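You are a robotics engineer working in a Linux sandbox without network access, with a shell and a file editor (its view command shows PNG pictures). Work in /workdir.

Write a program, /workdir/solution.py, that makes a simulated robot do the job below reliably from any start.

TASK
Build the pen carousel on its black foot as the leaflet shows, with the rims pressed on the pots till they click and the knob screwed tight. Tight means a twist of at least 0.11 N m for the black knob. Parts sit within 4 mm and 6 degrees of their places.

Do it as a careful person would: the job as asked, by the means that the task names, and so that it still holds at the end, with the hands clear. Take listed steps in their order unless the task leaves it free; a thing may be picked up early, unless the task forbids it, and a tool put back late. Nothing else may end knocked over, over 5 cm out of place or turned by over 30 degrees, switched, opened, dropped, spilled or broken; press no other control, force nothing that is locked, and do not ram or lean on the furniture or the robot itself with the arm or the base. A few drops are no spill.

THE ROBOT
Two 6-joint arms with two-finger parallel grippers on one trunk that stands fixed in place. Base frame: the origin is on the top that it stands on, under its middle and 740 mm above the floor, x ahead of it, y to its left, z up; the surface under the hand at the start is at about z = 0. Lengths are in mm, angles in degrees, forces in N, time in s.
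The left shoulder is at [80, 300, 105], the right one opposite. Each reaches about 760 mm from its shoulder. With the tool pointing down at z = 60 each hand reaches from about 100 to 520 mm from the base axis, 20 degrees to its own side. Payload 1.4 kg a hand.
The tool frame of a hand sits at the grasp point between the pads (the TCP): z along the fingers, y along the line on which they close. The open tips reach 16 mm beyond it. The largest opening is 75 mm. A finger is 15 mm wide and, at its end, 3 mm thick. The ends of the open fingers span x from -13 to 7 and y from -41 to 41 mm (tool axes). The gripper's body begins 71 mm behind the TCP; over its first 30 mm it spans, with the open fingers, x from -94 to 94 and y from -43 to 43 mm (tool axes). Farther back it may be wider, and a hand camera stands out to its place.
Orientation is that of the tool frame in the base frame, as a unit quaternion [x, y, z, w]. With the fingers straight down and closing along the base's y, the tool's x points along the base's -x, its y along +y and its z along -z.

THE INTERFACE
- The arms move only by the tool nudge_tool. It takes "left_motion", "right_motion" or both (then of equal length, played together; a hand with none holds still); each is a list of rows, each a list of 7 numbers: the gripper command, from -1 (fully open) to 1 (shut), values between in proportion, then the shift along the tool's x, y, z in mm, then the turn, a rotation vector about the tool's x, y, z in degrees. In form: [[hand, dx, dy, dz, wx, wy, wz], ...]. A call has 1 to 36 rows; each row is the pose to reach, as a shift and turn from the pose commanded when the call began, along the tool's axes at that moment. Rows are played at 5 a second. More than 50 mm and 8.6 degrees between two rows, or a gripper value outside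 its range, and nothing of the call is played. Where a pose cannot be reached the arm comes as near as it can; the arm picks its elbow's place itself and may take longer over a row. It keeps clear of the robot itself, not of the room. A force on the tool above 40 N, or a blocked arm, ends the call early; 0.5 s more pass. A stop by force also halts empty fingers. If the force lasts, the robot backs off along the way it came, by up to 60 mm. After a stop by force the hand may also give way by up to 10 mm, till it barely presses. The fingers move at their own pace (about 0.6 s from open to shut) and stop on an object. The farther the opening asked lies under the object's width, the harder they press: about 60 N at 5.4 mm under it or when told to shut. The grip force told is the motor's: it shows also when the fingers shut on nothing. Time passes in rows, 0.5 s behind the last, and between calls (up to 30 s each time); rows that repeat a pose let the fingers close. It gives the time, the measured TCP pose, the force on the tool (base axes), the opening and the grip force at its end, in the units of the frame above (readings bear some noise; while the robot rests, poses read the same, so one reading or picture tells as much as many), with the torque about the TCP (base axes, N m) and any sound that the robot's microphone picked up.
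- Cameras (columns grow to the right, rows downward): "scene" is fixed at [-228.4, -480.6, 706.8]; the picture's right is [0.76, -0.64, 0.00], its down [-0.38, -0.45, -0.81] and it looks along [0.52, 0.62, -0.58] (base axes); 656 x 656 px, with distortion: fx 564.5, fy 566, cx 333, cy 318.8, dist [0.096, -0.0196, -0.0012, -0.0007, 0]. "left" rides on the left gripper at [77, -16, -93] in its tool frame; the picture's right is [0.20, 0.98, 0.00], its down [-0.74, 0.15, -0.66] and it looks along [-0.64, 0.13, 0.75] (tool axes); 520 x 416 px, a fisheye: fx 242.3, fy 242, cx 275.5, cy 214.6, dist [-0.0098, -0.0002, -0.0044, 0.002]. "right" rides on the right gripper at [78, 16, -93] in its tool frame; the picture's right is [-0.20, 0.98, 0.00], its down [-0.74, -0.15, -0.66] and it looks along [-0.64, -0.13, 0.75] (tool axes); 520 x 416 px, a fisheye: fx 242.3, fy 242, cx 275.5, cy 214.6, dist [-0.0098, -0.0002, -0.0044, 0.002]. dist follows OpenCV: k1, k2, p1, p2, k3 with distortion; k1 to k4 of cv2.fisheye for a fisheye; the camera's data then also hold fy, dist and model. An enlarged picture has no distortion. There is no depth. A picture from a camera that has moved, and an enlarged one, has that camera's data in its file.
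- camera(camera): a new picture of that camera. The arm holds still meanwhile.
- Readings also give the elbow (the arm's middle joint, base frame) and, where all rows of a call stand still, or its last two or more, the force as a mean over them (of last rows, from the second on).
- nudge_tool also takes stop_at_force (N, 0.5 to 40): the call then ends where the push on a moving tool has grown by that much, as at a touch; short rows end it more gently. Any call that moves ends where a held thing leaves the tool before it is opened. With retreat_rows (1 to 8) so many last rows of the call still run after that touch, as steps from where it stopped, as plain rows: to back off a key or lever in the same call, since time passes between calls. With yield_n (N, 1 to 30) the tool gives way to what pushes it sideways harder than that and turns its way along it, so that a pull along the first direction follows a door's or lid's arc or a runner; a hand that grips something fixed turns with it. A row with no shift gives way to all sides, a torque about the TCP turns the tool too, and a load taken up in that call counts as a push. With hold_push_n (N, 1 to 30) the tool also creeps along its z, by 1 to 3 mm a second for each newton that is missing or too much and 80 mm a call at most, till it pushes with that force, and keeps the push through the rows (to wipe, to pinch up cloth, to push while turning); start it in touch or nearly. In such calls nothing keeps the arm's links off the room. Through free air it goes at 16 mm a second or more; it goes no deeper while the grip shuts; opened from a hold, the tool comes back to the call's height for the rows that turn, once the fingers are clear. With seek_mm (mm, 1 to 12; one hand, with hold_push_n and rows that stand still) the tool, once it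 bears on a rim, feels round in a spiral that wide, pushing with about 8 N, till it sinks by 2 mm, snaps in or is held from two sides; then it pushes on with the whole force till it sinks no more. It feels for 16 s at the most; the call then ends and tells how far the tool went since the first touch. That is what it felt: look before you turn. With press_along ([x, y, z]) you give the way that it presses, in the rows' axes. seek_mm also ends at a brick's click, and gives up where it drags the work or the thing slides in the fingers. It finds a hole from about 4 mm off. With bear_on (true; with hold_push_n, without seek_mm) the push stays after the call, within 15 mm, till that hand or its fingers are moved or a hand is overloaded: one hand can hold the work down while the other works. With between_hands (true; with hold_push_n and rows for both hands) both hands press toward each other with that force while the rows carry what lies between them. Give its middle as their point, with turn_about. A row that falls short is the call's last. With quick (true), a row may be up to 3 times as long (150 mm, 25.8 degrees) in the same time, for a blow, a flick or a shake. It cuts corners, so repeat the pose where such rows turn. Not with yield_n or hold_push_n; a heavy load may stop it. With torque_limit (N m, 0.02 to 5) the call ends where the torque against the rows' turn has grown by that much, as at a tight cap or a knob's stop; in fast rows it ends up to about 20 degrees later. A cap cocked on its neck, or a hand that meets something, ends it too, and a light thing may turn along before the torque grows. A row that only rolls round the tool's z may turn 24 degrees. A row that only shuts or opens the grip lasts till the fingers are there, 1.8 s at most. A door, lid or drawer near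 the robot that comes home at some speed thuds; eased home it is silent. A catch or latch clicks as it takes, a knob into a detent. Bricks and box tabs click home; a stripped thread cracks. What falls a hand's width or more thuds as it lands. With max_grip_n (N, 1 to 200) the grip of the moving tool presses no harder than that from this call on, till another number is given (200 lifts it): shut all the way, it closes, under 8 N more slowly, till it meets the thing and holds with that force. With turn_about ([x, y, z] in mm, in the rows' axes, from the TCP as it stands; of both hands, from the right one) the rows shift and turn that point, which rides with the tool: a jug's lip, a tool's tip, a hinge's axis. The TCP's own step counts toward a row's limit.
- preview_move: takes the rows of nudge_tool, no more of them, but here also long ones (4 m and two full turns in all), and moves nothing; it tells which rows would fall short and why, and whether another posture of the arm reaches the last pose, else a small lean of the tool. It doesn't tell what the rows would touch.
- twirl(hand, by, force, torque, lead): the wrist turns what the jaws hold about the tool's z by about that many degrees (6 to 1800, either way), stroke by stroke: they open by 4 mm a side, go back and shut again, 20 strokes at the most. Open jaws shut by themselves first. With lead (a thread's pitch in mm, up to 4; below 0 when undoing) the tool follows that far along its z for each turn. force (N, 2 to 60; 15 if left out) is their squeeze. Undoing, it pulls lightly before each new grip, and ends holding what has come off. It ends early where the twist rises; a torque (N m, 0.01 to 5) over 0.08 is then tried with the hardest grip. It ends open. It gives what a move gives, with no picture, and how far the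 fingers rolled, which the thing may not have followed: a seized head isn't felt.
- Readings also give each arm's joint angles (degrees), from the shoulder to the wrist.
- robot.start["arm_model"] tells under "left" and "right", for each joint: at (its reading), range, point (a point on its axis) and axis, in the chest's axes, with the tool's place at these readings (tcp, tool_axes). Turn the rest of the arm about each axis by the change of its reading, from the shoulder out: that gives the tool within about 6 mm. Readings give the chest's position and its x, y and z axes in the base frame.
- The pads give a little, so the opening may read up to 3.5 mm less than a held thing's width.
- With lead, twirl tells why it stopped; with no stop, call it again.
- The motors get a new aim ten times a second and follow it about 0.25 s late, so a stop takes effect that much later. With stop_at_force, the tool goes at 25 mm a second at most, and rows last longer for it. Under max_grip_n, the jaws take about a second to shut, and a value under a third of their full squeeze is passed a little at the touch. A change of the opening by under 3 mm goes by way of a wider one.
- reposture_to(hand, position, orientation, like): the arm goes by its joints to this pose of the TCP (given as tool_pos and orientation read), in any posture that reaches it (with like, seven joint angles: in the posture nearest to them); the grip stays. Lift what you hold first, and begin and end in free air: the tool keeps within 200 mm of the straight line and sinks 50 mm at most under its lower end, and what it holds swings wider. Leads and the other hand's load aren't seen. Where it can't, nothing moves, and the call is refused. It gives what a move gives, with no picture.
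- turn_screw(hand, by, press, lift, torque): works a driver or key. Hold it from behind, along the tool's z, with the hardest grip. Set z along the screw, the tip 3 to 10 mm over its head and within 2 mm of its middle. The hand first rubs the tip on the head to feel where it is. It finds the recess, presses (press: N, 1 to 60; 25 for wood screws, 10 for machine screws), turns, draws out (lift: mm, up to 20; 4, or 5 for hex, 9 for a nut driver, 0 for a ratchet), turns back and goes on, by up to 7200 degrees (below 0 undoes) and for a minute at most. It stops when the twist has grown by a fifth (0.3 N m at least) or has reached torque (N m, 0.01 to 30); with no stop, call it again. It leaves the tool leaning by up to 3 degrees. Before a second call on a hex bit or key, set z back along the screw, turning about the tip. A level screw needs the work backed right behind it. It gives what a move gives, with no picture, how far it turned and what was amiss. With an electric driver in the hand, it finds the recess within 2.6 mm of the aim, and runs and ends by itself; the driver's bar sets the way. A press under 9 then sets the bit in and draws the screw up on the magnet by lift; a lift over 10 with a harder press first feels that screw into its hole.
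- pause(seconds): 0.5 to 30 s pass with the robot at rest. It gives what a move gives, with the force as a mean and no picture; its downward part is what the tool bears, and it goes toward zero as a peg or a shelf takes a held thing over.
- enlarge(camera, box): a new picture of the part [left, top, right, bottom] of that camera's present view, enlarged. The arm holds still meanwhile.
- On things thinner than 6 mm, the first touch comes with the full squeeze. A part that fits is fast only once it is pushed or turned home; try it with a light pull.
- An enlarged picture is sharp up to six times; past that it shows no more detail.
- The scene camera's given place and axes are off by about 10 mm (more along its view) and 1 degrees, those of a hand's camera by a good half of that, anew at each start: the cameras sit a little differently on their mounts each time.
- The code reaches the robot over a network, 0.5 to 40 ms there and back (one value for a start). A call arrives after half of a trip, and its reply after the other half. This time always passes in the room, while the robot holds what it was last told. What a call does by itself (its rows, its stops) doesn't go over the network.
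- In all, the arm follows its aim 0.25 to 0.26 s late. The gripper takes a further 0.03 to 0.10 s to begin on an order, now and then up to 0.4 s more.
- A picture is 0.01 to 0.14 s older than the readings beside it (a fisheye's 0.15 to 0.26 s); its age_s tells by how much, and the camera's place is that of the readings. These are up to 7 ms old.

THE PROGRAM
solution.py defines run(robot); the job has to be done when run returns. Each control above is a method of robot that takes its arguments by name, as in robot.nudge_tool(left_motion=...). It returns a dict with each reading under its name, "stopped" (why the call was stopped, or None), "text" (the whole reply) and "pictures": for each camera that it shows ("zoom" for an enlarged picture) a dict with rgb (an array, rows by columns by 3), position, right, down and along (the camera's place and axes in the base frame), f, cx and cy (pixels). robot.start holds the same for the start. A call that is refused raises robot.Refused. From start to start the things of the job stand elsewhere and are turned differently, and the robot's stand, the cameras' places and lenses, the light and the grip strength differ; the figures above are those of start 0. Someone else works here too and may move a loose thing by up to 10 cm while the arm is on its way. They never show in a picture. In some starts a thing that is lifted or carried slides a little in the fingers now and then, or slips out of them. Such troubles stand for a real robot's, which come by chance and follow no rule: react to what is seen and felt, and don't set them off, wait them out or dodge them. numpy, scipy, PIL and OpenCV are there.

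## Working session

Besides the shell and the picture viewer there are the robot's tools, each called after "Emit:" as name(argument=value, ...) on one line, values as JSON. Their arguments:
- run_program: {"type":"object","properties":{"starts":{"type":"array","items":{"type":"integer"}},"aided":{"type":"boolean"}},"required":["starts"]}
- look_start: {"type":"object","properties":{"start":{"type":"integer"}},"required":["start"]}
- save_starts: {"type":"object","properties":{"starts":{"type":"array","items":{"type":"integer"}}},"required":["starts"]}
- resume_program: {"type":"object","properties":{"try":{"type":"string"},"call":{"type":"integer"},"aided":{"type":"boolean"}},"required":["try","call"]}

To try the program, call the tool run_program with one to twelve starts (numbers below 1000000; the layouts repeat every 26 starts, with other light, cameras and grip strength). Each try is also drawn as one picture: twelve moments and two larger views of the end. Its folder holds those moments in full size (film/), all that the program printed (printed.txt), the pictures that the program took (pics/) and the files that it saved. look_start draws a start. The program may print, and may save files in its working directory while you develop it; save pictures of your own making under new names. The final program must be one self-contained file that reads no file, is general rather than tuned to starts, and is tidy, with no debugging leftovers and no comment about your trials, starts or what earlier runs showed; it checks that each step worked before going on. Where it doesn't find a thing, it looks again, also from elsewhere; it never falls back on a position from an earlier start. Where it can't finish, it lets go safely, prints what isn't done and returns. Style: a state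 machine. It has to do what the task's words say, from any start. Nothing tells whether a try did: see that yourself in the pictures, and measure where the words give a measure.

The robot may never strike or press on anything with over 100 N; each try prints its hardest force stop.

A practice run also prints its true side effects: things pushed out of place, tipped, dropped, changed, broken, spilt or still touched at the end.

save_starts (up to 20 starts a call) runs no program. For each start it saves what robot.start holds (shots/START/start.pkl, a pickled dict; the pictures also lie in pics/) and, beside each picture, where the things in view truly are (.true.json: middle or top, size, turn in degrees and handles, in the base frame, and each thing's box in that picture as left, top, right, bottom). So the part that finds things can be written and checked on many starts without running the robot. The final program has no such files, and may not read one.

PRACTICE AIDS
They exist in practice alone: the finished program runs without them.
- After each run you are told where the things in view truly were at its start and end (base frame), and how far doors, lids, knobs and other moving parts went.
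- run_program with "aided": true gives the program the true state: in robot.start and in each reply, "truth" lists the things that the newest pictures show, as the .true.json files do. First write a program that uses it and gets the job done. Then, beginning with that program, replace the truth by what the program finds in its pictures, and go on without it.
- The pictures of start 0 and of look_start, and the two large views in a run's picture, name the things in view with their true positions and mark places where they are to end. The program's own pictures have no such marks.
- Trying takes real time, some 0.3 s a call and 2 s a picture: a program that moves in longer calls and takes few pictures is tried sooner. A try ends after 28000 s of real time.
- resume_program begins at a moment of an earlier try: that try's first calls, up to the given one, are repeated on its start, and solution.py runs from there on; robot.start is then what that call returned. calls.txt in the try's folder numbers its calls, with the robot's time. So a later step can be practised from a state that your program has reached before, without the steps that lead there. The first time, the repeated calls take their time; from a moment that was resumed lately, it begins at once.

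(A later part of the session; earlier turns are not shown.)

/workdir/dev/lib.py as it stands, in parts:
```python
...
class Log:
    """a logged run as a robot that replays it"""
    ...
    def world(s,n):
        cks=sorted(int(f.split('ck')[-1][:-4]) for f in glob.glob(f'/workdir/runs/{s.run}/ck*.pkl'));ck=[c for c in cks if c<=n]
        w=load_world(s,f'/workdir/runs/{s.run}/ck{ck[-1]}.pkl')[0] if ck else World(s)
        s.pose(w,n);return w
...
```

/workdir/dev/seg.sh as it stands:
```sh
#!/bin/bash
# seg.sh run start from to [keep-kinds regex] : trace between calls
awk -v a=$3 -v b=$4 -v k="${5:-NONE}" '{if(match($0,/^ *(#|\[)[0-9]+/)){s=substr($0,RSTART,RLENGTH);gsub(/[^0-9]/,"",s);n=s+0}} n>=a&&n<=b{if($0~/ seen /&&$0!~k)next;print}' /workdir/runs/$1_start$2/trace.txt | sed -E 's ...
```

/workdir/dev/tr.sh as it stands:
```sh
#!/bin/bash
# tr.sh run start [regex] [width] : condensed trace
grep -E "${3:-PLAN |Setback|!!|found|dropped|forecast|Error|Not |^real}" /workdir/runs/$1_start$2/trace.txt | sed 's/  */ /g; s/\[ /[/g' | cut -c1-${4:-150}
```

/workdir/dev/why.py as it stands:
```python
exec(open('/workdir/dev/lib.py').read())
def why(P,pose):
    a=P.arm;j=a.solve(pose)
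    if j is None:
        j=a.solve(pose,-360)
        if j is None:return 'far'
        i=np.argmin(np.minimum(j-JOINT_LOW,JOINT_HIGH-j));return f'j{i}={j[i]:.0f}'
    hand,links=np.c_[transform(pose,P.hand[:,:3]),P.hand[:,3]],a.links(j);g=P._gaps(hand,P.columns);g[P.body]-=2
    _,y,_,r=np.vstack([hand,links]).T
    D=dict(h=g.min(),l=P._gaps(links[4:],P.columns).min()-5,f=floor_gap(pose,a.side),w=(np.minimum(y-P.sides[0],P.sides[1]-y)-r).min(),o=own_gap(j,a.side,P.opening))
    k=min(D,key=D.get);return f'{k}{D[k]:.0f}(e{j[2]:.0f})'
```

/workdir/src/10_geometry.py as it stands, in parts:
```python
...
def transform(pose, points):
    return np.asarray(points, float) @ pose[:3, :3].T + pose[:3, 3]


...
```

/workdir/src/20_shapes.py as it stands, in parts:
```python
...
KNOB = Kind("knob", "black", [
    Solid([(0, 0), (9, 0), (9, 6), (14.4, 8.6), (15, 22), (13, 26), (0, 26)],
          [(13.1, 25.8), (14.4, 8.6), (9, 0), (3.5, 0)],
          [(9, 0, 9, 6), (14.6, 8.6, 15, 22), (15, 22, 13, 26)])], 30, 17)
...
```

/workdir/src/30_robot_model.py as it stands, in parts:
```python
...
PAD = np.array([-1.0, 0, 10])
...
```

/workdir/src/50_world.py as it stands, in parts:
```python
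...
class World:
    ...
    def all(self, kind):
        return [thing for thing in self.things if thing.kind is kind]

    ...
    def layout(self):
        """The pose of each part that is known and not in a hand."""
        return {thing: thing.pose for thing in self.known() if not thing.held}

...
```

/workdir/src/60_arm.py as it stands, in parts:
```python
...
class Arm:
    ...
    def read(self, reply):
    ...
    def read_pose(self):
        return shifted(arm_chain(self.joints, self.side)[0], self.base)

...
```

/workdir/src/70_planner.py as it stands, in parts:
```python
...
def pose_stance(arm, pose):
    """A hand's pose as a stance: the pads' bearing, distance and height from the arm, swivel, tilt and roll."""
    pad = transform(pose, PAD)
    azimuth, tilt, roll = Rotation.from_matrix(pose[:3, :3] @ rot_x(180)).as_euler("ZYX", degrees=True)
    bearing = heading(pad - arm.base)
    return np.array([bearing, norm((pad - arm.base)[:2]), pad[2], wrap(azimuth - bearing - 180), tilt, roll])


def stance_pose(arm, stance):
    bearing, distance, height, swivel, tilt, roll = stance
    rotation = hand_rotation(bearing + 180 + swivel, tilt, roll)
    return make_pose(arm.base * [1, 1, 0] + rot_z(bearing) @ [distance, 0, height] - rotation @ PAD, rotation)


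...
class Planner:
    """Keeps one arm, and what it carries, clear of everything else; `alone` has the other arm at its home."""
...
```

Emit:
run_program(starts=[20,21,22,23,24,25,41,62,88])

```text
start 20: the program ran to its end; ended at 988 s after 628 calls; force stops 0; side effects: none; picture: runs/038_start20/film.png
truly, at the start (base frame, mm): blue bearing ring middle [431.0, 180.0, 6.0], turned -141.0 degrees; wooden turntable middle [648.0, 406.0, 19.0], turned -129.0 degrees; long silver sleeve middle [411.0, 324.0, 31.0], turned -42.0 degrees; red clip dish middle [538.0, 175.0, 8.0], turned 163.0 degrees; brass collar middle [391.0, 254.0, 13.0], turned -131.0 degrees; small pen pot middle [485.0, 502.0, 43.0], turned 63.0 degrees; small pen pot middle [285.0, 352.0, 43.0], turned -3.0 degrees; small pen pot middle [484.0, 112.0, 43.0], turned 125.0 degrees; black knob middle [359.0, 191.0, 13.0], turned 138.0 degrees; black pot rim middle [282.0, 214.0, 6.0], turned -62.0 degrees; black pot rim middle [403.0, 409.0, 6.0], turned -43.0 degrees; black pot rim middle [421.0, -18.0, 6.0], turned -176.0 degrees; carousel foot middle [509.0, 297.0, 84.0], turned -135.0 degrees; leaflet middle [343.0, -336.0, 133.0], turned -135.0 degrees; white sole plate middle [322.0, -95.0, 9.0], turned -135.0 degrees; grey felt pad middle [296.0, 83.0, 7.0], turned -135.0 degrees
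truly, at the end (base frame, mm): wooden turntable middle [509.0, 297.0, 47.0], turned -130.0 degrees; long silver sleeve middle [508.0, 297.0, 97.0], turned -42.0 degrees; red clip dish middle [508.0, 297.0, 136.0], turned 102.0 degrees; brass collar middle [509.0, 297.0, 145.0], turned -147.0 degrees; small pen pot middle [457.0, 278.0, 77.0], turned 62.0 degrees; small pen pot middle [550.0, 261.0, 77.0], turned -48.0 degrees; small pen pot middle [520.0, 352.0, 77.0], turned 110.0 degrees; black knob middle [509.0, 297.0, 172.0], turned 151.0 degrees; black pot rim middle [457.0, 278.0, 117.0], turned -48.0 degrees; black pot rim middle [520.0, 352.0, 117.0], turned -11.0 degrees; black pot rim middle [550.0, 261.0, 117.0], turned -162.0 degrees; leaflet middle [343.0, -336.0, 133.0], turned -135.0 degrees; white sole plate middle [322.0, -95.0, 9.0], turned -135.0 degrees; yellow foam core middle [265.0, -39.0, 7.0], turned -135.0 degrees; eraser shell middle [209.0, 18.0, 10.0], turned -135.0 degrees; round magnet middle [205.0, 120.0, 6.0], turned 45.0 degrees
      [627] scene+ collar seen 0.62 sup 0.89 col 1.17 sur 1.5 tw [0.1 0.  0.2 0.2 0.1 0. ] 
      [628] scene+ knob seen 1.00 sup 0.77 col 1.60 sur 0.2 tw [-0.  -0.1 -0.   0.1 -0.  -0. ] 
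real 2124 cpu 134 calls 628 t 986.6

start 21: the program ran to its end; ended at 1037 s after 662 calls; force stops 0; side effects: none; picture: runs/038_start21/film.png
truly, at the start (base frame, mm): blue bearing ring middle [441.0, 410.0, 6.0], turned 137.0 degrees; wooden turntable middle [568.0, 514.0, 19.0], turned 144.0 degrees; long silver sleeve middle [692.0, 248.0, 31.0], turned 100.0 degrees; red clip dish middle [717.0, 342.0, 8.0], turned -55.0 degrees; brass collar middle [407.0, 219.0, 13.0], turned 132.0 degrees; small pen pot middle [386.0, 365.0, 43.0], turned 119.0 degrees; small pen pot middle [405.0, 87.0, 43.0], turned -136.0 degrees; small pen pot middle [435.0, 11.0, 43.0], turned -34.0 degrees; black knob middle [344.0, 198.0, 13.0], turned 148.0 degrees; black pot rim middle [261.0, 453.0, 6.0], turned -90.0 degrees; black pot rim middle [234.0, 196.0, 6.0], turned -75.0 degrees; black pot rim middle [515.0, 134.0, 6.0], turned -152.0 degrees; leaflet middle [343.0, -336.0, 133.0], turned -135.0 degrees; carousel foot middle [509.0, 297.0, 84.0], turned -135.0 degrees; white sole plate middle [322.0, -95.0, 9.0], turned -135.0 degrees; grey felt pad middle [296.0, 83.0, 7.0], turned -135.0 degrees
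truly, at the end (base frame, mm): wooden turntable middle [508.0, 297.0, 47.0], turned 144.0 degrees; long silver sleeve middle [508.0, 297.0, 97.0], turned 5.0 degrees; red clip dish middle [508.0, 297.0, 136.0], turned -43.0 degrees; brass collar middle [508.0, 297.0, 145.0], turned 114.0 degrees; small pen pot middle [485.0, 347.0, 77.0], turned 72.0 degrees; small pen pot middle [475.0, 252.0, 77.0], turned -91.0 degrees; small pen pot middle [563.0, 291.0, 77.0], turned -4.0 degrees; black knob middle [508.0, 297.0, 172.0], turned 161.0 degrees; black pot rim middle [475.0, 252.0, 117.0], turned -76.0 degrees; black pot rim middle [563.0, 291.0, 117.0], turned -17.0 degrees; black pot rim middle [485.0, 347.0, 117.0], turned -169.0 degrees; leaflet middle [343.0, -336.0, 133.0], turned -135.0 degrees; white sole plate middle [322.0, -95.0, 9.0], turned -135.0 degrees; yellow foam core middle [265.0, -39.0, 7.0], turned -135.0 degrees; eraser shell middle [209.0, 18.0, 10.0], turned -135.0 degrees; round magnet middle [205.0, 120.0, 6.0], turned 45.0 degrees
      [661] scene+ collar seen 0.64 sup 0.78 col 1.04 sur 0.4 tw [-0.1 -0.  -0.1  0.1  0.  -0. ] 
      [662] scene+ knob seen 1.00 sup 0.71 col 1.60 sur 0.8 tw [-0.1 -0.2 -0.2  0.   0.3 -0. ] 
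real 2099 cpu 146 calls 662 t 1035.7

start 22: the program ran to its end; ended at 1134 s after 621 calls; force stops 0; side effects: none; picture: runs/038_start22/film.png
truly, at the start (base frame, mm): blue bearing ring middle [446.0, 293.0, 6.0], turned 104.0 degrees; wooden turntable middle [222.0, 438.0, 19.0], turned 3.0 degrees; long silver sleeve middle [211.0, 154.0, 31.0], turned -94.0 degrees; red clip dish middle [459.0, 85.0, 8.0], turned 72.0 degrees; brass collar middle [443.0, 352.0, 13.0], turned 11.0 degrees; small pen pot middle [288.0, 80.0, 43.0], turned 57.0 degrees; small pen pot middle [70.0, 136.0, 43.0], turned 165.0 degrees; small pen pot middle [507.0, -55.0, 43.0], turned -84.0 degrees; black knob middle [138.0, 255.0, 13.0], turned 41.0 degrees; black pot rim middle [177.0, -13.0, 6.0], turned 127.0 degrees; black pot rim middle [391.0, -1.0, 6.0], turned 94.0 degrees; black pot rim middle [373.0, 96.0, 6.0], turned 91.0 degrees; carousel foot middle [300.0, 220.0, 84.0], turned -90.0 degrees; yellow foam core middle [365.0, -190.0, 7.0], turned -90.0 degrees; white sole plate middle [445.0, -190.0, 9.0], turned -90.0 degrees; eraser shell middle [285.0, -190.0, 10.0], turned -90.0 degrees
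truly, at the end (base frame, mm): wooden turntable middle [300.0, 220.0, 47.0], turned -113.0 degrees; long silver sleeve middle [300.0, 220.0, 97.0], turned -83.0 degrees; red clip dish middle [300.0, 221.0, 136.0], turned 56.0 degrees; brass collar middle [300.0, 220.0, 145.0], turned 10.0 degrees; small pen pot middle [351.0, 198.0, 77.0], turned 87.0 degrees; small pen pot middle [293.0, 276.0, 77.0], turned -107.0 degrees; small pen pot middle [257.0, 187.0, 77.0], turned -54.0 degrees; black knob middle [300.0, 220.0, 172.0], turned 25.0 degrees; black pot rim middle [257.0, 187.0, 117.0], turned -144.0 degrees; black pot rim middle [293.0, 276.0, 117.0], turned 78.0 degrees; black pot rim middle [351.0, 198.0, 117.0], turned 91.0 degrees; round magnet middle [210.0, -230.0, 6.0], turned 90.0 degrees; round magnet middle [210.0, -175.0, 6.0], turned 90.0 degrees; eraser shell middle [285.0, -190.0, 10.0], turned -90.0 degrees; round magnet middle [210.0, -120.0, 6.0], turned 90.0 degrees; carousel foot middle [300.0, 220.0, 84.0], turned -91.0 degrees
      [620] left+ collar seen 0.67 sup 0.81 col 0.94 sur 1.8 tw [ 0.1 -0.2  0.5  0.1 -0.1  0. ] 
      [621] scene+ knob seen 1.00 sup 0.79 col 1.60 sur 0.7 tw [-0.1 -0.2 -0.  -0.3  0.2  0. ] 
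real 2201 cpu 251 calls 621 t 1132.4

start 23: the program ran to its end; ended at 979 s after 590 calls; force stops 0; side effects: none; picture: runs/038_start23/film.png
truly, at the start (base frame, mm): blue bearing ring middle [339.0, 299.0, 6.0], turned 47.0 degrees; wooden turntable middle [615.0, 478.0, 19.0], turned -135.0 degrees; long silver sleeve middle [728.0, 430.0, 31.0], turned -44.0 degrees; red clip dish middle [600.0, 231.0, 8.0], turned 120.0 degrees; brass collar middle [407.0, -9.0, 13.0], turned -32.0 degrees; small pen pot middle [280.0, 385.0, 43.0], turned -46.0 degrees; small pen pot middle [361.0, 444.0, 43.0], turned 31.0 degrees; small pen pot middle [463.0, 172.0, 43.0], turned -130.0 degrees; black knob middle [545.0, 163.0, 13.0], turned -3.0 degrees; black pot rim middle [384.0, 234.0, 6.0], turned 120.0 degrees; black pot rim middle [372.0, 121.0, 6.0], turned 54.0 degrees; black pot rim middle [458.0, 66.0, 6.0], turned 35.0 degrees; leaflet middle [351.0, -335.0, 133.0], turned -135.0 degrees; white sole plate middle [322.0, -95.0, 9.0], turned -135.0 degrees; yellow foam core middle [265.0, -39.0, 7.0], turned -135.0 degrees; grey felt pad middle [352.0, 27.0, 7.0], turned -135.0 degrees
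truly, at the end (base frame, mm): wooden turntable middle [508.0, 297.0, 47.0], turned -139.0 degrees; long silver sleeve middle [508.0, 297.0, 97.0], turned -32.0 degrees; red clip dish middle [508.0, 297.0, 136.0], turned -153.0 degrees; brass collar middle [508.0, 297.0, 145.0], turned 11.0 degrees; small pen pot middle [544.0, 255.0, 77.0], turned -107.0 degrees; small pen pot middle [453.0, 287.0, 77.0], turned 14.0 degrees; small pen pot middle [527.0, 350.0, 77.0], turned -167.0 degrees; black knob middle [508.0, 297.0, 172.0], turned -6.0 degrees; black pot rim middle [527.0, 350.0, 117.0], turned 133.0 degrees; black pot rim middle [453.0, 287.0, 117.0], turned 81.0 degrees; black pot rim middle [544.0, 255.0, 117.0], turned 33.0 degrees; leaflet middle [351.0, -335.0, 133.0], turned -135.0 degrees; white sole plate middle [322.0, -95.0, 9.0], turned -135.0 degrees; yellow foam core middle [265.0, -39.0, 7.0], turned -135.0 degrees; eraser shell middle [209.0, 18.0, 10.0], turned -135.0 degrees; round magnet middle [205.0, 120.0, 6.0], turned 45.0 degrees
      [589] left+ collar seen 0.51 sup 0.74 col 1.29 sur 4.2 tw [ 0.6 -0.3  1.2 -0.1 -0.   0.1] 
      [590] scene+ knob seen 1.00 sup 0.64 col 1.60 sur 0.5 tw [ 0.1 -0.2  0.1 -0.1  0.   0. ] 
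real 2063 cpu 121 calls 590 t 977.4

start 24: the program ran to its end; ended at 1014 s after 606 calls; force stops 0; side effects: none; picture: runs/038_start24/film.png
truly, at the start (base frame, mm): blue bearing ring middle [453.0, 318.0, 6.0], turned -18.0 degrees; wooden turntable middle [310.0, 320.0, 19.0], turned -90.0 degrees; long silver sleeve middle [103.0, 169.0, 31.0], turned 37.0 degrees; red clip dish middle [194.0, 161.0, 8.0], turned -168.0 degrees; brass collar middle [406.0, 39.0, 13.0], turned 46.0 degrees; small pen pot middle [460.0, 149.0, 43.0], turned -57.0 degrees; small pen pot middle [132.0, 66.0, 43.0], turned 108.0 degrees; small pen pot middle [540.0, -123.0, 43.0], turned -61.0 degrees; black knob middle [205.0, 13.0, 13.0], turned -155.0 degrees; black pot rim middle [248.0, -57.0, 6.0], turned 92.0 degrees; black pot rim middle [325.0, -72.0, 6.0], turned -89.0 degrees; black pot rim middle [412.0, -74.0, 6.0], turned -106.0 degrees; yellow foam core middle [365.0, -290.0, 7.0], turned -90.0 degrees; white sole plate middle [445.0, -290.0, 9.0], turned -90.0 degrees; grey felt pad middle [380.0, -182.0, 7.0], turned -90.0 degrees; eraser shell middle [285.0, -290.0, 10.0], turned -90.0 degrees
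truly, at the end (base frame, mm): wooden turntable middle [300.0, 121.0, 47.0], turned -87.0 degrees; long silver sleeve middle [300.0, 121.0, 97.0], turned -24.0 degrees; red clip dish middle [300.0, 121.0, 136.0], turned -93.0 degrees; brass collar middle [300.0, 121.0, 145.0], turned 61.0 degrees; small pen pot middle [269.0, 167.0, 77.0], turned -75.0 degrees; small pen pot middle [275.0, 71.0, 77.0], turned 90.0 degrees; small pen pot middle [356.0, 123.0, 77.0], turned -125.0 degrees; black knob middle [300.0, 120.0, 172.0], turned -140.0 degrees; black pot rim middle [269.0, 167.0, 117.0], turned 104.0 degrees; black pot rim middle [275.0, 71.0, 117.0], turned -122.0 degrees; black pot rim middle [356.0, 123.0, 117.0], turned -88.0 degrees; round magnet middle [210.0, -220.0, 6.0], turned 90.0 degrees; round magnet middle [210.0, -275.0, 6.0], turned 90.0 degrees; eraser shell middle [285.0, -290.0, 10.0], turned -90.0 degrees; round magnet middle [210.0, -330.0, 6.0], turned 90.0 degrees; grey felt pad middle [300.0, -182.0, 7.0], turned -90.0 degrees
      [605] left+ collar seen 0.60 sup 0.76 col 1.07 sur 1.2 tw [-0.  -0.3  0.5 -0.1  0.1  0. ] 
      [606] scene+ knob seen 1.00 sup 0.88 col 1.58 sur 1.1 tw [ 0.1 -0.2 -0.1 -0.5  0.2  0. ] 
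real 2101 cpu 127 calls 606 t 1012.3

start 25: the program ran to its end; ended at 1127 s after 721 calls; force stops 0; side effects: none; picture: runs/038_start25/film.png
truly, at the start (base frame, mm): blue bearing ring middle [292.0, 340.0, 6.0], turned 148.0 degrees; wooden turntable middle [581.0, 500.0, 19.0], turned -107.0 degrees; long silver sleeve middle [670.0, 285.0, 31.0], turned -8.0 degrees; red clip dish middle [553.0, 186.0, 8.0], turned 53.0 degrees; brass collar middle [441.0, 392.0, 13.0], turned -47.0 degrees; small pen pot middle [382.0, 146.0, 43.0], turned -43.0 degrees; small pen pot middle [447.0, 203.0, 43.0], turned 40.0 degrees; small pen pot middle [485.0, 106.0, 43.0], turned 153.0 degrees; black knob middle [391.0, 447.0, 13.0], turned 16.0 degrees; black pot rim middle [332.0, 222.0, 6.0], turned 34.0 degrees; black pot rim middle [226.0, 266.0, 6.0], turned 54.0 degrees; black pot rim middle [454.0, -55.0, 6.0], turned 137.0 degrees; carousel foot middle [509.0, 297.0, 84.0], turned -135.0 degrees; leaflet middle [343.0, -336.0, 133.0], turned -135.0 degrees; grey felt pad middle [296.0, 83.0, 7.0], turned -135.0 degrees; round magnet middle [205.0, 120.0, 6.0], turned 45.0 degrees
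truly, at the end (base frame, mm): wooden turntable middle [508.0, 297.0, 47.0], turned -114.0 degrees; long silver sleeve middle [509.0, 297.0, 97.0], turned 35.0 degrees; red clip dish middle [509.0, 297.0, 136.0], turned 97.0 degrees; brass collar middle [509.0, 297.0, 145.0], turned -25.0 degrees; small pen pot middle [558.0, 275.0, 77.0], turned -14.0 degrees; small pen pot middle [503.0, 352.0, 77.0], turned 23.0 degrees; small pen pot middle [464.0, 264.0, 77.0], turned -166.0 degrees; black knob middle [508.0, 297.0, 172.0], turned -16.0 degrees; black pot rim middle [503.0, 352.0, 117.0], turned 2.0 degrees; black pot rim middle [464.0, 264.0, 117.0], turned 51.0 degrees; black pot rim middle [558.0, 275.0, 117.0], turned 166.0 degrees; leaflet middle [343.0, -336.0, 133.0], turned -135.0 degrees; white sole plate middle [322.0, -95.0, 9.0], turned -135.0 degrees; yellow foam core middle [265.0, -39.0, 7.0], turned -135.0 degrees; eraser shell middle [200.0, 10.0, 10.0], turned -134.0 degrees; round magnet middle [205.0, 120.0, 6.0], turned 45.0 degrees
      [720] right+ collar seen 0.50 sup 0.54 col 1.51 sur 0.7 tw [-0.   0.1  0.3 -0.   0.   0. ] 
      [721] scene+ knob seen 1.00 sup 0.78 col 1.60 sur 0.5 tw [-0.  -0.2 -0.   0.1  0.2  0. ] 
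real 2184 cpu 149 calls 721 t 1125.8

start 41: the program ran to its end; ended at 1175 s after 729 calls; force stops 0; side effects: none; picture: runs/038_start41/film.png
truly, at the start (base frame, mm): blue bearing ring middle [411.0, 173.0, 6.0], turned 76.0 degrees; wooden turntable middle [285.0, 409.0, 19.0], turned -90.0 degrees; long silver sleeve middle [420.0, 87.0, 31.0], turned 166.0 degrees; red clip dish middle [398.0, 267.0, 8.0], turned 52.0 degrees; small pen pot middle [125.0, 176.0, 43.0], turned -124.0 degrees; small pen pot middle [243.0, 118.0, 43.0], turned 178.0 degrees; small pen pot middle [122.0, -20.0, 43.0], turned 172.0 degrees; black knob middle [152.0, 330.0, 13.0], turned -118.0 degrees; black pot rim middle [40.0, 107.0, 6.0], turned 89.0 degrees; black pot rim middle [140.0, 66.0, 6.0], turned 61.0 degrees; black pot rim middle [443.0, -33.0, 6.0], turned -176.0 degrees; white sole plate middle [395.0, -190.0, 9.0], turned -90.0 degrees; yellow foam core middle [315.0, -190.0, 7.0], turned -90.0 degrees; leaflet middle [569.0, 240.0, 133.0], turned -90.0 degrees; leaflet middle [581.0, -345.0, 133.0], turned -90.0 degrees; carousel foot middle [250.0, 220.0, 84.0], turned -90.0 degrees
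truly, at the end (base frame, mm): wooden turntable middle [248.0, 223.0, 47.0], turned -82.0 degrees; long silver sleeve middle [248.0, 223.0, 97.0], turned 140.0 degrees; red clip dish middle [248.0, 223.0, 136.0], turned 79.0 degrees; brass collar middle [248.0, 223.0, 145.0], turned 61.0 degrees; small pen pot middle [214.0, 266.0, 77.0], turned -143.0 degrees; small pen pot middle [228.0, 172.0, 77.0], turned -157.0 degrees; small pen pot middle [303.0, 231.0, 77.0], turned -117.0 degrees; black knob middle [248.0, 223.0, 172.0], turned 117.0 degrees; black pot rim middle [228.0, 172.0, 117.0], turned 145.0 degrees; black pot rim middle [214.0, 266.0, 117.0], turned 86.0 degrees; black pot rim middle [303.0, 231.0, 117.0], turned -167.0 degrees; eraser shell middle [235.0, -190.0, 10.0], turned -90.0 degrees; round magnet middle [160.0, -230.0, 6.0], turned 90.0 degrees; round magnet middle [160.0, -175.0, 6.0], turned 90.0 degrees; carousel foot middle [248.0, 223.0, 84.0], turned -95.0 degrees; yellow foam core middle [315.0, -190.0, 7.0], turned -90.0 degrees
      [728] left+ collar seen 0.62 sup 0.79 col 0.92 sur 4.1 tw [ 0.4  0.1  0.5 -0.1  0.1  0. ] 
      [729] scene+ knob seen 1.00 sup 0.87 col 1.58 sur 2.6 tw [ 0.1 -0.2 -0.1 -0.6 -0.1  0. ] 
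real 2326 cpu 194 calls 729 t 1174.3

start 62: the program ran to its end; ended at 1140 s after 677 calls; force stops 0; side effects: none; picture: runs/038_start62/film.png
truly, at the start (base frame, mm): blue bearing ring middle [324.0, 382.0, 6.0], turned -121.0 degrees; wooden turntable middle [631.0, 446.0, 19.0], turned -138.0 degrees; long silver sleeve middle [683.0, 326.0, 31.0], turned 9.0 degrees; red clip dish middle [559.0, 185.0, 8.0], turned -138.0 degrees; brass collar middle [737.0, 363.0, 13.0], turned 130.0 degrees; small pen pot middle [394.0, 428.0, 43.0], turned 67.0 degrees; small pen pot middle [334.0, 261.0, 43.0], turned 46.0 degrees; small pen pot middle [400.0, 198.0, 43.0], turned 132.0 degrees; black knob middle [499.0, 80.0, 13.0], turned 127.0 degrees; black pot rim middle [216.0, 334.0, 6.0], turned 123.0 degrees; black pot rim middle [416.0, 60.0, 6.0], turned 47.0 degrees; black pot rim middle [481.0, 155.0, 6.0], turned -143.0 degrees; leaflet middle [343.0, -336.0, 133.0], turned -135.0 degrees; carousel foot middle [509.0, 297.0, 84.0], turned -135.0 degrees; white sole plate middle [322.0, -95.0, 9.0], turned -135.0 degrees; grey felt pad middle [296.0, 83.0, 7.0], turned -135.0 degrees
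truly, at the end (base frame, mm): wooden turntable middle [505.0, 300.0, 47.0], turned -144.0 degrees; long silver sleeve middle [505.0, 300.0, 97.0], turned 27.0 degrees; red clip dish middle [505.0, 300.0, 136.0], turned -146.0 degrees; brass collar middle [505.0, 300.0, 145.0], turned 122.0 degrees; small pen pot middle [448.0, 293.0, 77.0], turned 47.0 degrees; small pen pot middle [538.0, 255.0, 77.0], turned 108.0 degrees; small pen pot middle [527.0, 351.0, 77.0], turned 97.0 degrees; black knob middle [505.0, 300.0, 172.0], turned 149.0 degrees; black pot rim middle [538.0, 255.0, 117.0], turned 56.0 degrees; black pot rim middle [448.0, 293.0, 117.0], turned 70.0 degrees; black pot rim middle [527.0, 351.0, 117.0], turned -133.0 degrees; leaflet middle [343.0, -336.0, 133.0], turned -135.0 degrees; white sole plate middle [322.0, -95.0, 9.0], turned -135.0 degrees; yellow foam core middle [265.0, -39.0, 7.0], turned -135.0 degrees; eraser shell middle [209.0, 18.0, 10.0], turned -135.0 degrees; round magnet middle [205.0, 120.0, 6.0], turned 45.0 degrees
      [676] right+ collar seen 0.50 sup 0.54 col 1.44 sur 1.2 tw [-0.1  0.1  0.3 -0.   0.   0. ] 
      [677] scene+ knob seen 1.00 sup 0.68 col 1.60 sur 1.2 tw [-0.1 -0.3  0.  -0.   0.3  0. ] 
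real 2195 cpu 134 calls 677 t 1139.1

start 88: the program ran to its end; ended at 1133 s after 749 calls; force stops 0; side effects: none; picture: runs/038_start88/film.png
truly, at the start (base frame, mm): blue bearing ring middle [324.0, 382.0, 6.0], turned -121.0 degrees; wooden turntable middle [631.0, 446.0, 19.0], turned -138.0 degrees; long silver sleeve middle [683.0, 326.0, 31.0], turned 9.0 degrees; red clip dish middle [559.0, 185.0, 8.0], turned -138.0 degrees; brass collar middle [737.0, 363.0, 13.0], turned 130.0 degrees; small pen pot middle [394.0, 428.0, 43.0], turned 67.0 degrees; small pen pot middle [334.0, 261.0, 43.0], turned 46.0 degrees; small pen pot middle [400.0, 198.0, 43.0], turned 132.0 degrees; black knob middle [499.0, 80.0, 13.0], turned 127.0 degrees; black pot rim middle [216.0, 334.0, 6.0], turned 123.0 degrees; black pot rim middle [416.0, 60.0, 6.0], turned 47.0 degrees; black pot rim middle [481.0, 155.0, 6.0], turned -143.0 degrees; carousel foot middle [509.0, 297.0, 84.0], turned -135.0 degrees; leaflet middle [343.0, -336.0, 133.0], turned -135.0 degrees; grey felt pad middle [296.0, 83.0, 7.0], turned -135.0 degrees; round magnet middle [205.0, 120.0, 6.0], turned 45.0 degrees
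truly, at the end (base frame, mm): wooden turntable middle [509.0, 297.0, 47.0], turned -141.0 degrees; long silver sleeve middle [339.0, 145.0, 31.0], turned -36.0 degrees; red clip dish middle [482.0, 446.0, 8.0], turned -124.0 degrees; brass collar middle [287.0, 219.0, 13.0], turned 114.0 degrees; small pen pot middle [454.0, 289.0, 77.0], turned 51.0 degrees; small pen pot middle [543.0, 253.0, 77.0], turned 103.0 degrees; small pen pot middle [529.0, 349.0, 77.0], turned 98.0 degrees; black knob middle [499.0, 80.0, 13.0], turned 127.0 degrees; black pot rim middle [216.0, 334.0, 6.0], turned 123.0 degrees; black pot rim middle [341.0, 267.0, 6.0], turned -153.0 degrees; black pot rim middle [529.0, 349.0, 117.0], turned -127.0 degrees; leaflet middle [343.0, -336.0, 133.0], turned -135.0 degrees; white sole plate middle [322.0, -95.0, 9.0], turned -135.0 degrees; yellow foam core middle [265.0, -39.0, 7.0], turned -135.0 degrees; eraser shell middle [209.0, 18.0, 10.0], turned -135.0 degrees; round magnet middle [205.0, 120.0, 6.0], turned 45.0 degrees
Not done: the collar isn't fitted.
Not done: the knob isn't fitted.
real 2065 cpu 424 calls 749 t 1132.3
```

```bash
cd /workdir && dev/tr.sh 038 88 "PLAN [a-z]|Setback|!!|dropped|forecast|Error|Not " 140 | head -70; for s in 20 21 22 23 24 25 41 62; do echo == $s; dev/tr.sh 038 $s "Setback|!!|dropped|Error|Not " 140 | grep -v -i "snap\|torque against"; done
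```

```text
 #67 t=52 forecast sleeve 3.5 False
 #67 t=52 PLAN sleeve [705.85 316.23] -> [355.87 140.62 0. ] left 51 195 150 0 None 0.2 1.2
 #95 t=104 forecast dish inf False
 #95 t=104 PLAN dish [577.27 176.26] -> [504.19 439.62 0. ] left 30 195 285 0 None 0.1 3.8
Setback: the left arm has no free way
Setback: the left arm has no free way
Setback: the left arm has no free way
 #120 t=146 forecast dish inf False
 #120 t=146 PLAN dish [577.23 177.47] -> [503.78 440.65 0. ] left 30 135 285 0 None 0.1 3.7
Setback: the left arm has no free way
Setback: the left arm has no free way
Setback: the left arm has no free way
 #145 t=187 forecast dish inf False
 #145 t=187 PLAN dish [579.14 177.5 ] -> [503.63 440.89 0. ] left 25 195 210 0 None 2.1 3.7
 #170 t=227 forecast dish 1.2 False
 #170 t=227 forecast collar inf False
 #170 t=227 PLAN collar [758.37 354.39] -> [303.35 215.99 0. ] left 55 195 180 0 None 7.5 11.5
 #209 t=293 forecast dish 1.1 False
 #209 t=293 PLAN blue ring [344.35 378.97] -> [528.37 291.03 15.97] left 35 195 180 68 None 0.0 2.1
 #240 t=338 forecast dish 1.1 False
 #240 t=338 PLAN turntable [653.43 439.33] -> [528.66 291.45 27.87] left 40 195 195 36 None 0.3 1.9
 #274 t=386 forecast dish 1.0 False
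 #274 t=386 PLAN pot [417.66 194.09] -> [546.72 343.78 33.96] left 45 165 135 0 None 0.0 1.5
 #307 t=432 forecast dish 1.1 False
 #307 t=432 PLAN pot [413.75 425.04] -> [473.38 285.18 34.5 ] left 30 195 180 0 None 0.0 0.3
 #335 t=462 PLAN pot [352.1 259.26] -> [561.77 250.09 34.28] left 57 165 225 0 None 0.0 2.5
 #360 t=503 forecast dish 1.0 False
 #360 t=503 PLAN rim [497.13 151.33] -> [546.44 346.75 111.66] left 30 210 225 0 None 0.3 2.1
 !! call 384 None ['heard: snap']
 #389 t=540 forecast dish 1.2 False
 #389 t=540 PLAN rim [431.07 56.8 ] -> [472.05 285.03 111.76] left 15 150 180 0 None 0.0 0.4
 !! call 403 stopped in row 10 (left hand): the held thing left the tool; the commanded pose is now the measured one ['stopped in row 10 (le
Setback: the rim has slipped out of the fingers
 #414 t=568 PLAN rim [425.29 326.87] -> [352.83 294.22 0. ] left 47 150 285 0.0 -33.0 inf 12.9
Setback: the rim isn't in its place
 #457 t=621 PLAN rim [363.61 258.69] -> [352.51 294.1 0. ] left 38 165 285 0.0 -42.0 inf 11.8
Setback: the rim isn't in its place
 #492 t=689 PLAN rim [182.73 356.95] -> [352.45 294.23 0. ] left -42 131.64879885143446 180 0.0 38.0 inf 9.6
Setback: the rim is no longer where it was
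 #507 t=714 PLAN rim [356.34 259.21] -> [352.37 294.31 0. ] left 38 180 285 0.0 -42.0 inf 11.8
Setback: the rim is no longer where it was
 #521 t=753 dropped rim [233.35 333.87 6.01]
 #526 t=753 PLAN rim [365.54 339.5 ] -> [352.24 294.37 0. ] left 38 195 285 0.0 -42.0 inf 11.9
Setback: the rim isn't in its place
 #561 t=805 PLAN rim [174.59 363.82] -> [427.91 418.63 0. ] left -33 132.20172072575394 195 0.0 47.0 inf 9.5
Setback: the rim is no longer where it was
 #575 t=828 dropped rim [234.13 333.26 5.91]
 #580 t=828 dropped rim [52.2 176.01 34.13]
 #585 t=828 dropped rim [361.07 262.32 6. ]
 #592 t=828 dropped rim [233.98 333.14 5.92]
 #598 t=828 dropped rim [698.58 316.08 29.22]
 #603 t=828 dropped rim [361.06 262.28 6. ]
 #611 t=890 PLAN rim [359.03 261.19] -> [352.54 293.46 0. ] left 38 180 285 0.0 -42.0 inf 11.8
 #639 t=969 PLAN rim [332.18 271.71] -> [427.61 93.58 0. ] left 15 140.63175578897386 120 0.0 15 inf 16.9
Setback: the rim is no longer where it was
 #650 t=980 dropped rim [233.74 333.01 6.01]
 #656 t=980 PLAN rim [359.49 263.78] -> [352.24 293.66 0. ] left 38 180 285 0.0 -42.0 inf 11.8
Setback: the rim isn't in its place
 #695 t=1047 PLAN rim [353.17 262.78] -> [352.2 293.8 0. ] left 38 180 285 0.0 -42.0 inf 11.8
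 #724 t=1110 PLAN rim [329.69 273.42] -> [452.27 143.89 0. ] left 45 140.60244445238288 120 0.0 45 inf 19.4
Setback: the rim isn't between the fingers
Not done: the rim isn't fitted.
Not done: the rim isn't fitted.
Not done: the sleeve isn't fitted.
Not done: the dish isn't fitted.
Not done: the collar isn't fitted.
Not done: the knob isn't fitted.
== 20
 !! call 590 stopped in row 4 (left hand): the torque grew by the amount asked; the commanded pose is now the measured one ['stopped in row 
== 21
 #37 t=66 dropped turntable [585.77 528.63 3.01]
Setback: the blue ring is no longer where it was
 !! call 626 stopped in row 4 (left hand): the torque grew by the amount asked; the commanded pose is now the measured one ['stopped in row 
== 22
 #43 t=50 dropped sleeve [752.2 58.51 31. ]
 !! call 56 None ["right hand out of reach, approached as far as the arm can: row 3 (row 3: the arm would meet the robot's body; short by 7.
 !! call 59 None ["right hand out of reach, approached as far as the arm can: row 2 (row 2: the arm would meet the robot's body; short by 12
 !! call 61 None ['right hand out of reach, approached as far as the arm can: row 1 (row 1: the arm would meet the other arm; short by 4.0 m
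 !! call 63 None ['right hand out of reach, approached as far as the arm can: row 1 (row 1: the arm would meet the other arm; short by 9.0 m
Setback: the fingers don't get round the knob
 !! call 66 None ['right hand out of reach, approached as far as the arm can: row 1 (row 1: the arm would meet the other arm; short by 26.0 
 !! call 344 None ["right hand out of reach, approached as far as the arm can: row 3 (row 3: the arm would meet the robot's body; short by 5
 !! call 347 None ["right hand out of reach, approached as far as the arm can: row 2 (row 2: the arm would meet the robot's body; short by 5
 !! call 349 None ["right hand out of reach, approached as far as the arm can: row 2 (row 2: the arm would meet the robot's body; short by 9
 !! call 351 None ["right hand out of reach, approached as far as the arm can: row 2 (row 2: the arm would meet the robot's body; short by 9
Setback: the fingers don't get round the knob
 !! call 586 stopped in row 6 (left hand): the torque grew by the amount asked; the commanded pose is now the measured one ['stopped in row 
== 23
Setback: the pot is no longer where it was
 !! call 553 stopped in row 4 (left hand): the torque grew by the amount asked; the commanded pose is now the measured one ['stopped in row 
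== 24
Setback: the collar meets something on its way down
 !! call 576 stopped in row 6 (left hand): the torque grew by the amount asked; the commanded pose is now the measured one ['stopped in row 
== 25
 #42 t=54 dropped sleeve [216.49 687.17 31. ]
 !! call 399 stopped in row 8 (left hand): the held thing left the tool; the commanded pose is now the measured one ['stopped in row 8 (left
Setback: the sleeve has slipped out of the fingers
Setback: the fingers don't get round the sleeve
Setback: the sleeve is no longer where it was
 #432 t=585 dropped sleeve [236.7 -3.19 10.78]
 #436 t=585 dropped sleeve [304.32 -28.36 18.62]
 !! call 683 stopped in row 3 (left hand): the torque grew by the amount asked; the commanded pose is now the measured one ['stopped in row 
== 41
 #54 t=81 dropped knob [751.16 555.09 13. ]
Setback: the blue ring hasn't gone in
 !! call 417 stopped in row 10 (left hand): the held thing left the tool; the commanded pose is now the measured one ['heard: thud', 'stoppe
Setback: the sleeve has slipped out of the fingers
 !! call 525 stopped in row 4 (left hand): the torque grew by the amount asked; the commanded pose is now the measured one ['stopped in row 
 !! call 697 stopped in row 3 (left hand): the torque grew by the amount asked; the commanded pose is now the measured one ['stopped in row 
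== 62
Setback: the sleeve meets something on its way down
Setback: the fingers don't get round the sleeve
 !! call 639 stopped in row 4 (left hand): the torque grew by the amount asked; the commanded pose is now the measured one ['stopped in row 
```

```bash
cd /workdir && dev/seg.sh 038 88 480 530 rim 130 | grep -v settle | head -90
```

```text
 [480] right+ rim seen 1.00 sup 0.09 col 0.73 sur 0.4 tw [0.1 -2.7 -2. 3.7 -1. -0. ] MISS
 [480] right+ rim seen 1.00 sup 0.16 col 0.70 sur 2.5 tw [-0. 0.7 -6.5 1.2 -10.7 -0. ] MISS
 [481] left+ rim seen 1.00 sup 0.03 col 0.84 sur 0.0 tw [0.1 -1.1 -0.5 0.4 1.2 -0. ] MISS
 [481] left+ rim seen 1.00 sup 0.06 col 0.77 sur 0.2 tw [1.6 0.5 -0.7 2.5 1. 0. ] MISS
 #481 travel left [34.28 175. 245. 0. 35. -0. ] [49, 7]
 [484] left rim seen 0.90 sup 0.89 col 1.59 sur 0.0 tw [-0. -0. 0. -0. -0. -0.] 
 [484] left rim seen 1.00 sup 0.23 col 0.84 sur 0.7 tw [0.1 -4.4 3.9 6.1 -2.5 -0. ] MISS
 [485] scene+ rim seen 1.00 sup 0.34 col 1.60 sur 13.8 tw [7.2 -25.5 4. -27.3 -14.1 0. ] MISS
 [485] scene+ rim seen 1.00 sup 0.02 col 1.56 sur 1.6 tw [-0.2 -2.5 5.3 7.2 -10. -0. ] MISS
 [486] right+ rim seen 1.00 sup 0.20 col 0.77 sur 1.3 tw [1.9 -10.6 -0.3 7.1 3.1 0. ] MISS
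 [486] right+ rim seen 1.00 sup 0.19 col 0.77 sur 1.2 tw [2.2 -10.4 -0.5 7.5 3.3 0. ] MISS
 [487] left+ rim seen 1.00 sup 0.10 col 0.74 sur 0.3 tw [0.1 2.8 -0.9 -3. -5.4 -0. ] MISS
 [487] left+ rim seen 1.00 sup 0.40 col 1.42 sur 20.5 tw [0.2 -29.3 24. -53.6 1.7 -0. ] MISS
Setback: the rim isn't in its place
#487 STATE RECOVER
#489 STATE PLAN
 #490 found rim [194.72 360.17 21.93] 92 66
 [490] scene+ rim seen 0.74 sup 0.84 col 0.97 sur 1.0 tw [0.4 -0.8 0.1 0.6 2. 0. ] 
 #491 flip rim scene 1 92 89
 #491 flip rim scene -1 88 82
 [492] scene+ rim seen 0.73 sup 0.87 col 0.79 sur 0.6 tw [1.5 2.1 0.1 -0.1 0.1 0. ] 
 #492 PLAN rim [182.73 356.95] -> [352.45 294.23 0. ] left -42 131.64 180 0.0 38.0 inf 9.6
#492 STATE APPROACH
 #492 travel left [16.58 143.03 59.67 -64.93 -42. -0. ] [6, 35, 6]
 [496] left rim seen 1.00 sup 0.08 col 0.00 sur 10.8 tw [-2. -6.4 2.3 -0.2 -0.4 0. ] MISS
 [496] left rim seen 0.93 sup 0.90 col 1.58 sur 4.7 tw [-0.3 1.6 0.5 0.2 0.1 -0.2] 
 [497] scene+ rim seen 0.42 sup 0.80 col 1.59 sur 0.3 tw [-0.1 0. -0.1 0. 0. -0. ] 
 [499] left+ rim seen 1.00 sup 0.02 col 0.00 sur 0.6 tw [1.5 1.8 0. -0.1 0.1 0. ] MISS
 [499] left+ rim seen 1.00 sup 0.02 col 0.00 sur 0.8 tw [0.3 2. -1. 3.6 -1.5 -0. ] MISS
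Setback: the rim is no longer where it was
#499 STATE RECOVER
#501 STATE PLAN
 #505 found rim [356.2 258.81 6.29] 180 80
 [505] right+ rim seen 0.97 sup 0.85 col 0.98 sur 0.1 tw [-0.1 0.1 -0. 0.1 0. 0. ] 
 #506 flip rim right 1 180 85
 #506 flip rim right -1 0 62
 [507] right+ rim seen 0.96 sup 0.85 col 0.97 sur 0.1 tw [-0.1 0.1 0. 0.1 0. 0. ] 
 #507 PLAN rim [356.34 259.21] -> [352.37 294.31 0. ] left 38 180 285 0.0 -42.0 inf 11.8
#507 STATE APPROACH
 #507 travel left [-7.84 299.14 125. 7.84 38. -0. ] [35]
 [509] left rim seen 0.58 sup 0.79 col 1.59 sur 2.4 tw [0.1 0.2 -0. 0. -0.5 0. ] 
 [509] left rim seen 1.00 sup 0.67 col 1.00 sur 2.8 tw [-0.2 0.4 0.1 -0.1 0.4 -0. ] 
 [510] scene+ rim seen 0.70 sup 0.00 col 1.60 sur 0.0 tw [0. 0. 0. 0. 0. 0.] MISS
 [510] scene+ rim seen 1.00 sup 0.67 col 1.58 sur 0.2 tw [-0. -0. -0.1 0.1 0. 0. ] 
 #511 travel left [-7.91 298.9 44.01 7.91 38. -0. ] [9]
 [513] left rim seen 1.00 sup 0.02 col 0.71 sur 1.6 tw [0.3 -0.1 -0.4 0. -0. -0. ] MISS
 [514] left+ rim seen 1.00 sup 0.02 col 0.60 sur 0.3 tw [0.1 -0.1 -0.1 0. -0.1 0. ] MISS
 [514] left+ rim seen 1.00 sup 0.03 col 0.60 sur 0.7 tw [1.6 -0.9 0.5 -0.6 -3.6 -0. ] MISS
 [515] right+ rim seen 0.89 sup 0.23 col 0.84 sur 2.7 tw [-0.3 -1.1 -0.8 -2.2 -7.4 -0. ] MISS
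 [515] right+ rim seen 0.89 sup 0.44 col 1.12 sur 19.4 tw [-4.4 -22.8 -8.7 -12.1 -0.9 -0. ] MISS
 [516] scene+ rim seen 0.70 sup 0.03 col 1.36 sur 0.2 tw [0.8 0.4 -0.6 1.9 1.6 0. ] MISS
 [516] scene+ rim seen 0.70 sup 0.03 col 1.36 sur 0.1 tw [0.7 0.5 -0.7 2. 1.6 0. ] MISS
Setback: the rim is no longer where it was
#516 STATE RECOVER
#518 STATE PLAN
 #519 found rim [259.33 354.2 -15.03] 179 78
 [519] scene+ rim seen 0.85 sup 0.60 col 0.97 sur 2.9 tw [-2.2 -0. 0. -0.1 -0.4 -0. ] 
 #520 flip rim scene 1 180 45
 #520 flip rim scene -1 0 75
 [521] scene+ rim seen 1.00 sup 0.75 col 1.00 sur 0.3 tw [1.1 0.6 0. 0. -0.1 -0. ] 
 #521 dropped rim [233.35 333.87 6.01]
 #522 found rim [363.77 338.9 6.87] 179 84
 [522] left+ rim seen 1.00 sup 0.88 col 0.88 sur 0.4 tw [0.3 -0.2 0.2 -0.1 -0.2 0. ] 
 #523 flip rim right 1 180 86
 #523 flip rim right -1 0 71
 #524 flip rim left 1 180 73
 #524 flip rim left -1 0 56
 #525 flip rim scene 1 180 45
 #525 flip rim scene -1 0 37
 [526] right+ rim seen 1.00 sup 0.85 col 1.00 sur 0.2 tw [0.4 0.3 0. 0. -0. 0. ] 
 #526 PLAN rim [365.54 339.5 ] -> [352.24 294.37 0. ] left 38 195 285 0.0 -42.0 inf 11.9
#526 STATE APPROACH
 #526 travel left [7.37 308.08 125. 7.63 38. 0. ] [9]
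 [528] left rim seen 0.87 sup 0.81 col 1.59 sur 1.9 tw [0. -0.3 0.1 0.1 -0.4 -0. ] 
 [528] left rim seen 1.00 sup 0.65 col 1.57 sur 1.7 tw [-0.5 1.1 0. -0.1 0.1 -0. ] 
 [529] scene+ rim seen 0.41 sup 0.68 col 1.60 sur 0.6 tw [-0.1 0.2 0. -0. 0.2 0. ] 
 [529] scene+ rim seen 1.00 sup 0.52 col 1.54 sur 1.0 tw [0.1 0.3 0.1 0.1 -0.1 -0. ] 
 [529] scene+ rim seen 1.00 sup 0.75 col 1.58 sur 0.5 tw [-0.1 0. -0.1 0. 0.1 -0. ] 
 #530 travel left [7.19 307.55 44.01 7.81 38. -0. ] [8]
```

```bash
cd /workdir && dev/seg.sh 038 88 95 120 | grep -v settle | head -30; dev/tr.sh 038 22 "PLAN knob|Setback"; ls runs/038_start88/ck* | tr '\n' ' ' | sed 's/runs.038_start88.//g'
```

```text
#95 STATE PLAN
 #95 forecast dish inf False
 #95 PLAN dish [577.27 176.26] -> [504.19 439.62 0. ] left 30 195 285 0 None 0.1 3.8
#95 STATE APPROACH
 #95 travel left [-13.46 531.83 125. 28.46 30. -0. ] [7, 29]
 #101 travel left [-13.4 531.39 45.04 28.4 30. -0. ] [9]
#104 STATE GRIP
 #107 pad [-0.4 0.13 12.55]
#109 STATE CARRY
 #110 travel left [17.33 465.59 25.48 87.67 29.33 -0.47] None
Setback: the left arm has no free way
#110 STATE RECOVER
#110 STATE CARRY
 #111 travel left [17.32 465.59 25.49 87.68 29.34 -0.44] None
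Setback: the left arm has no free way
#111 STATE RECOVER
#111 STATE CARRY
 #112 travel left [17.33 465.59 25.48 87.67 29.36 -0.46] None
Setback: the left arm has no free way
#112 STATE RECOVER
#112 STATE CARRY
 #113 travel left [-13.43 530.35 25.5 28.43 29.35 -0.48] [2]
#114 STATE LINE_UP
#116 STATE INSERT
 #117 down 0 1.0 [-0.91 -0.66 0.46] [-1.6 0.7 -1. ]
#117 STATE RELEASE
#119 STATE CHECK
#120 STATE PLAN
 #120 forecast dish inf False
 #120 PLAN dish [577.23 177.47] -> [503.78 440.65 0. ] left 30 135 285 0 None 0.1 3.7
 #48 t=50 PLAN knob [141.5 255.92] -> [278.9 -4.43 0. ] right 51 285 240 0 None 4.9 8.0
Setback: the fingers don't get round the knob
 #334 t=569 PLAN knob [141.32 254.9 ] -> [228.34 -30.48 0. ] right 45 300 240 0 None 6.1 8.5
Setback: the fingers don't get round the knob
 #354 t=610 PLAN knob [140.98 254.8 ] -> [202.91 18.92 0. ] right 53 300 240 0 None 7.7 11.3
 #429 t=730 PLAN knob [202.65 19.45] -> [302.91 218.81 159.5 ] left 35 120 165 0 None 0.0 1.1
ck110.pkl ck111.pkl ck112.pkl ck120.pkl ck135.pkl ck136.pkl ck137.pkl ck145.pkl ck170.pkl ck209.pkl ck240.pkl ck274.pkl ck307.pkl ck335.pkl ck360.pkl ck382.pkl ck389.pkl ck404.pkl ck406.pkl ck449.pkl ck451.pkl ck48.pkl ck487.pkl ck489.pkl ck499.pkl ck501.pkl ck516.pkl ck518.pkl ck556.pkl ck558.pkl ck568.pkl ck570.pkl ck639.pkl ck645.pkl ck647.pkl ck687.pkl ck689.pkl ck724.pkl ck741.pkl ck743.pkl ck95.pkl 
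```

```bash
cd /workdir && python3 - <<'E'
exec(open('/workdir/dev/why.py').read())
trace=lambda *a:0
L=Log('038_start88');w=L.world(110);a=w.arms[0];print(w.sides)
P=Planner(w,a,52,w.layout(),load=a.load)
for h in(25,55,95,145,205):print(h,[why(P,stance_pose(a,[17.33,465.6,h,sw,29.3,0])) for sw in(88,70,44,20,0)])
print(why(P,a.pose))
L=Log('038_start22')
for n in(56,59,61,63,66,344,347,349,351):
    r=L.L[n][2];print(n,[l for l in r['text'].split('\n') if 'reach' in l][0][55:330]);w=L.world(n);a=w.arms[1];P=Planner(w,a,46,w.layout(),w.all(KNOB));print('    ',pose_stance(a,a.pose),why(P,a.pose),w.arms[0].joints.round(),transform(a.read_pose(),PAD)-transform(a.pose,PAD))
E
```

```text
[-425.    532.83]
25 ['h10(e59)', 'h-6(e73)', 'h5(e87)', 'h5(e94)', 'h5(e96)']
55 ['j3=87', 'h-6(e67)', 'h16(e82)', 'h24(e89)', 'h14(e91)']
95 ['j3=99', 'h-6(e56)', 'w27(e73)', 'w27(e81)', 'w34(e83)']
145 ['far', 'j3=96', 'w27(e59)', 'w27(e69)', 'w34(e71)']
205 ['far', 'far', 'j3=98', 'w27(e45)', 'w34(e49)']
h27(e64)
56 an: row 3 (row 3: the arm would meet the robot's body; short by 7.0 mm and 0.0 degrees)
     [ 82.11 557.24  38.44  23.04  51.55   0.12] o2(e90) [-13. -34. 101.  80.  94.   1.] [-1.53 10.13 12.98]
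59 an: row 2 (row 2: the arm would meet the robot's body; short by 12.0 mm and 1.0 degrees)
     [ 82.05 559.15  35.14  23.34  51.7    0.39] o2(e90) [-13. -34. 101.  80.  94.   1.] [-1.58 10.19 12.99]
61 an: row 1 (row 1: the arm would meet the other arm; short by 4.0 mm and 0.0 degrees)
     [ 82.03 559.78  35.84  23.46  51.89   0.52] o2(e90) [-13. -34. 101.  80.  94.   1.] [-1.57 10.16 13.  ]
63 an: row 1 (row 1: the arm would meet the other arm; short by 9.0 mm and 0.0 degrees)
     [ 82.03 560.01  35.86  23.51  51.91   0.59] o2(e90) [-13. -34. 101.  80.  94.   1.] [-1.57 10.15 13.01]
66 an: row 1 (row 1: the arm would meet the other arm; short by 26.0 mm and 2.0 degrees)
     [ 81.39 556.35  31.3   23.53  50.82   0.23] o7(e90) [-13. -34. 101.  80.  94.   1.] [-6.87 14.28 18.05]
344 an: row 3 (row 3: the arm would meet the robot's body; short by 5.0 mm and 0.0 degrees)
     [ 81.9  556.03  33.28  38.61  45.17  -0.18] o3(e72) [-14. -35. 102.  79.  94.   0.] [-3.62 13.97 15.18]
347 an: row 2 (row 2: the arm would meet the robot's body; short by 5.0 mm and 0.0 degrees)
     [ 81.89 557.64  29.98  38.86  45.39   0.13] o3(e73) [-14. -35. 102.  79.  94.   0.] [-3.68 14.06 15.24]
349 an: row 2 (row 2: the arm would meet the robot's body; short by 9.0 mm and 1.0 degrees)
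     [ 81.85 558.59  27.04  38.86  45.42   0.06] o3(e73) [-14. -35. 102.  79.  94.   0.] [-3.73 14.12 15.21]
351 an: row 2 (row 2: the arm would meet the robot's body; short by 9.0 mm and 1.0 degrees)
     [ 81.8  559.26  25.71  38.97  45.68   0.3 ] o4(e73) [-14. -35. 102.  79.  94.   0.] [-3.74 14.16 15.26]
```

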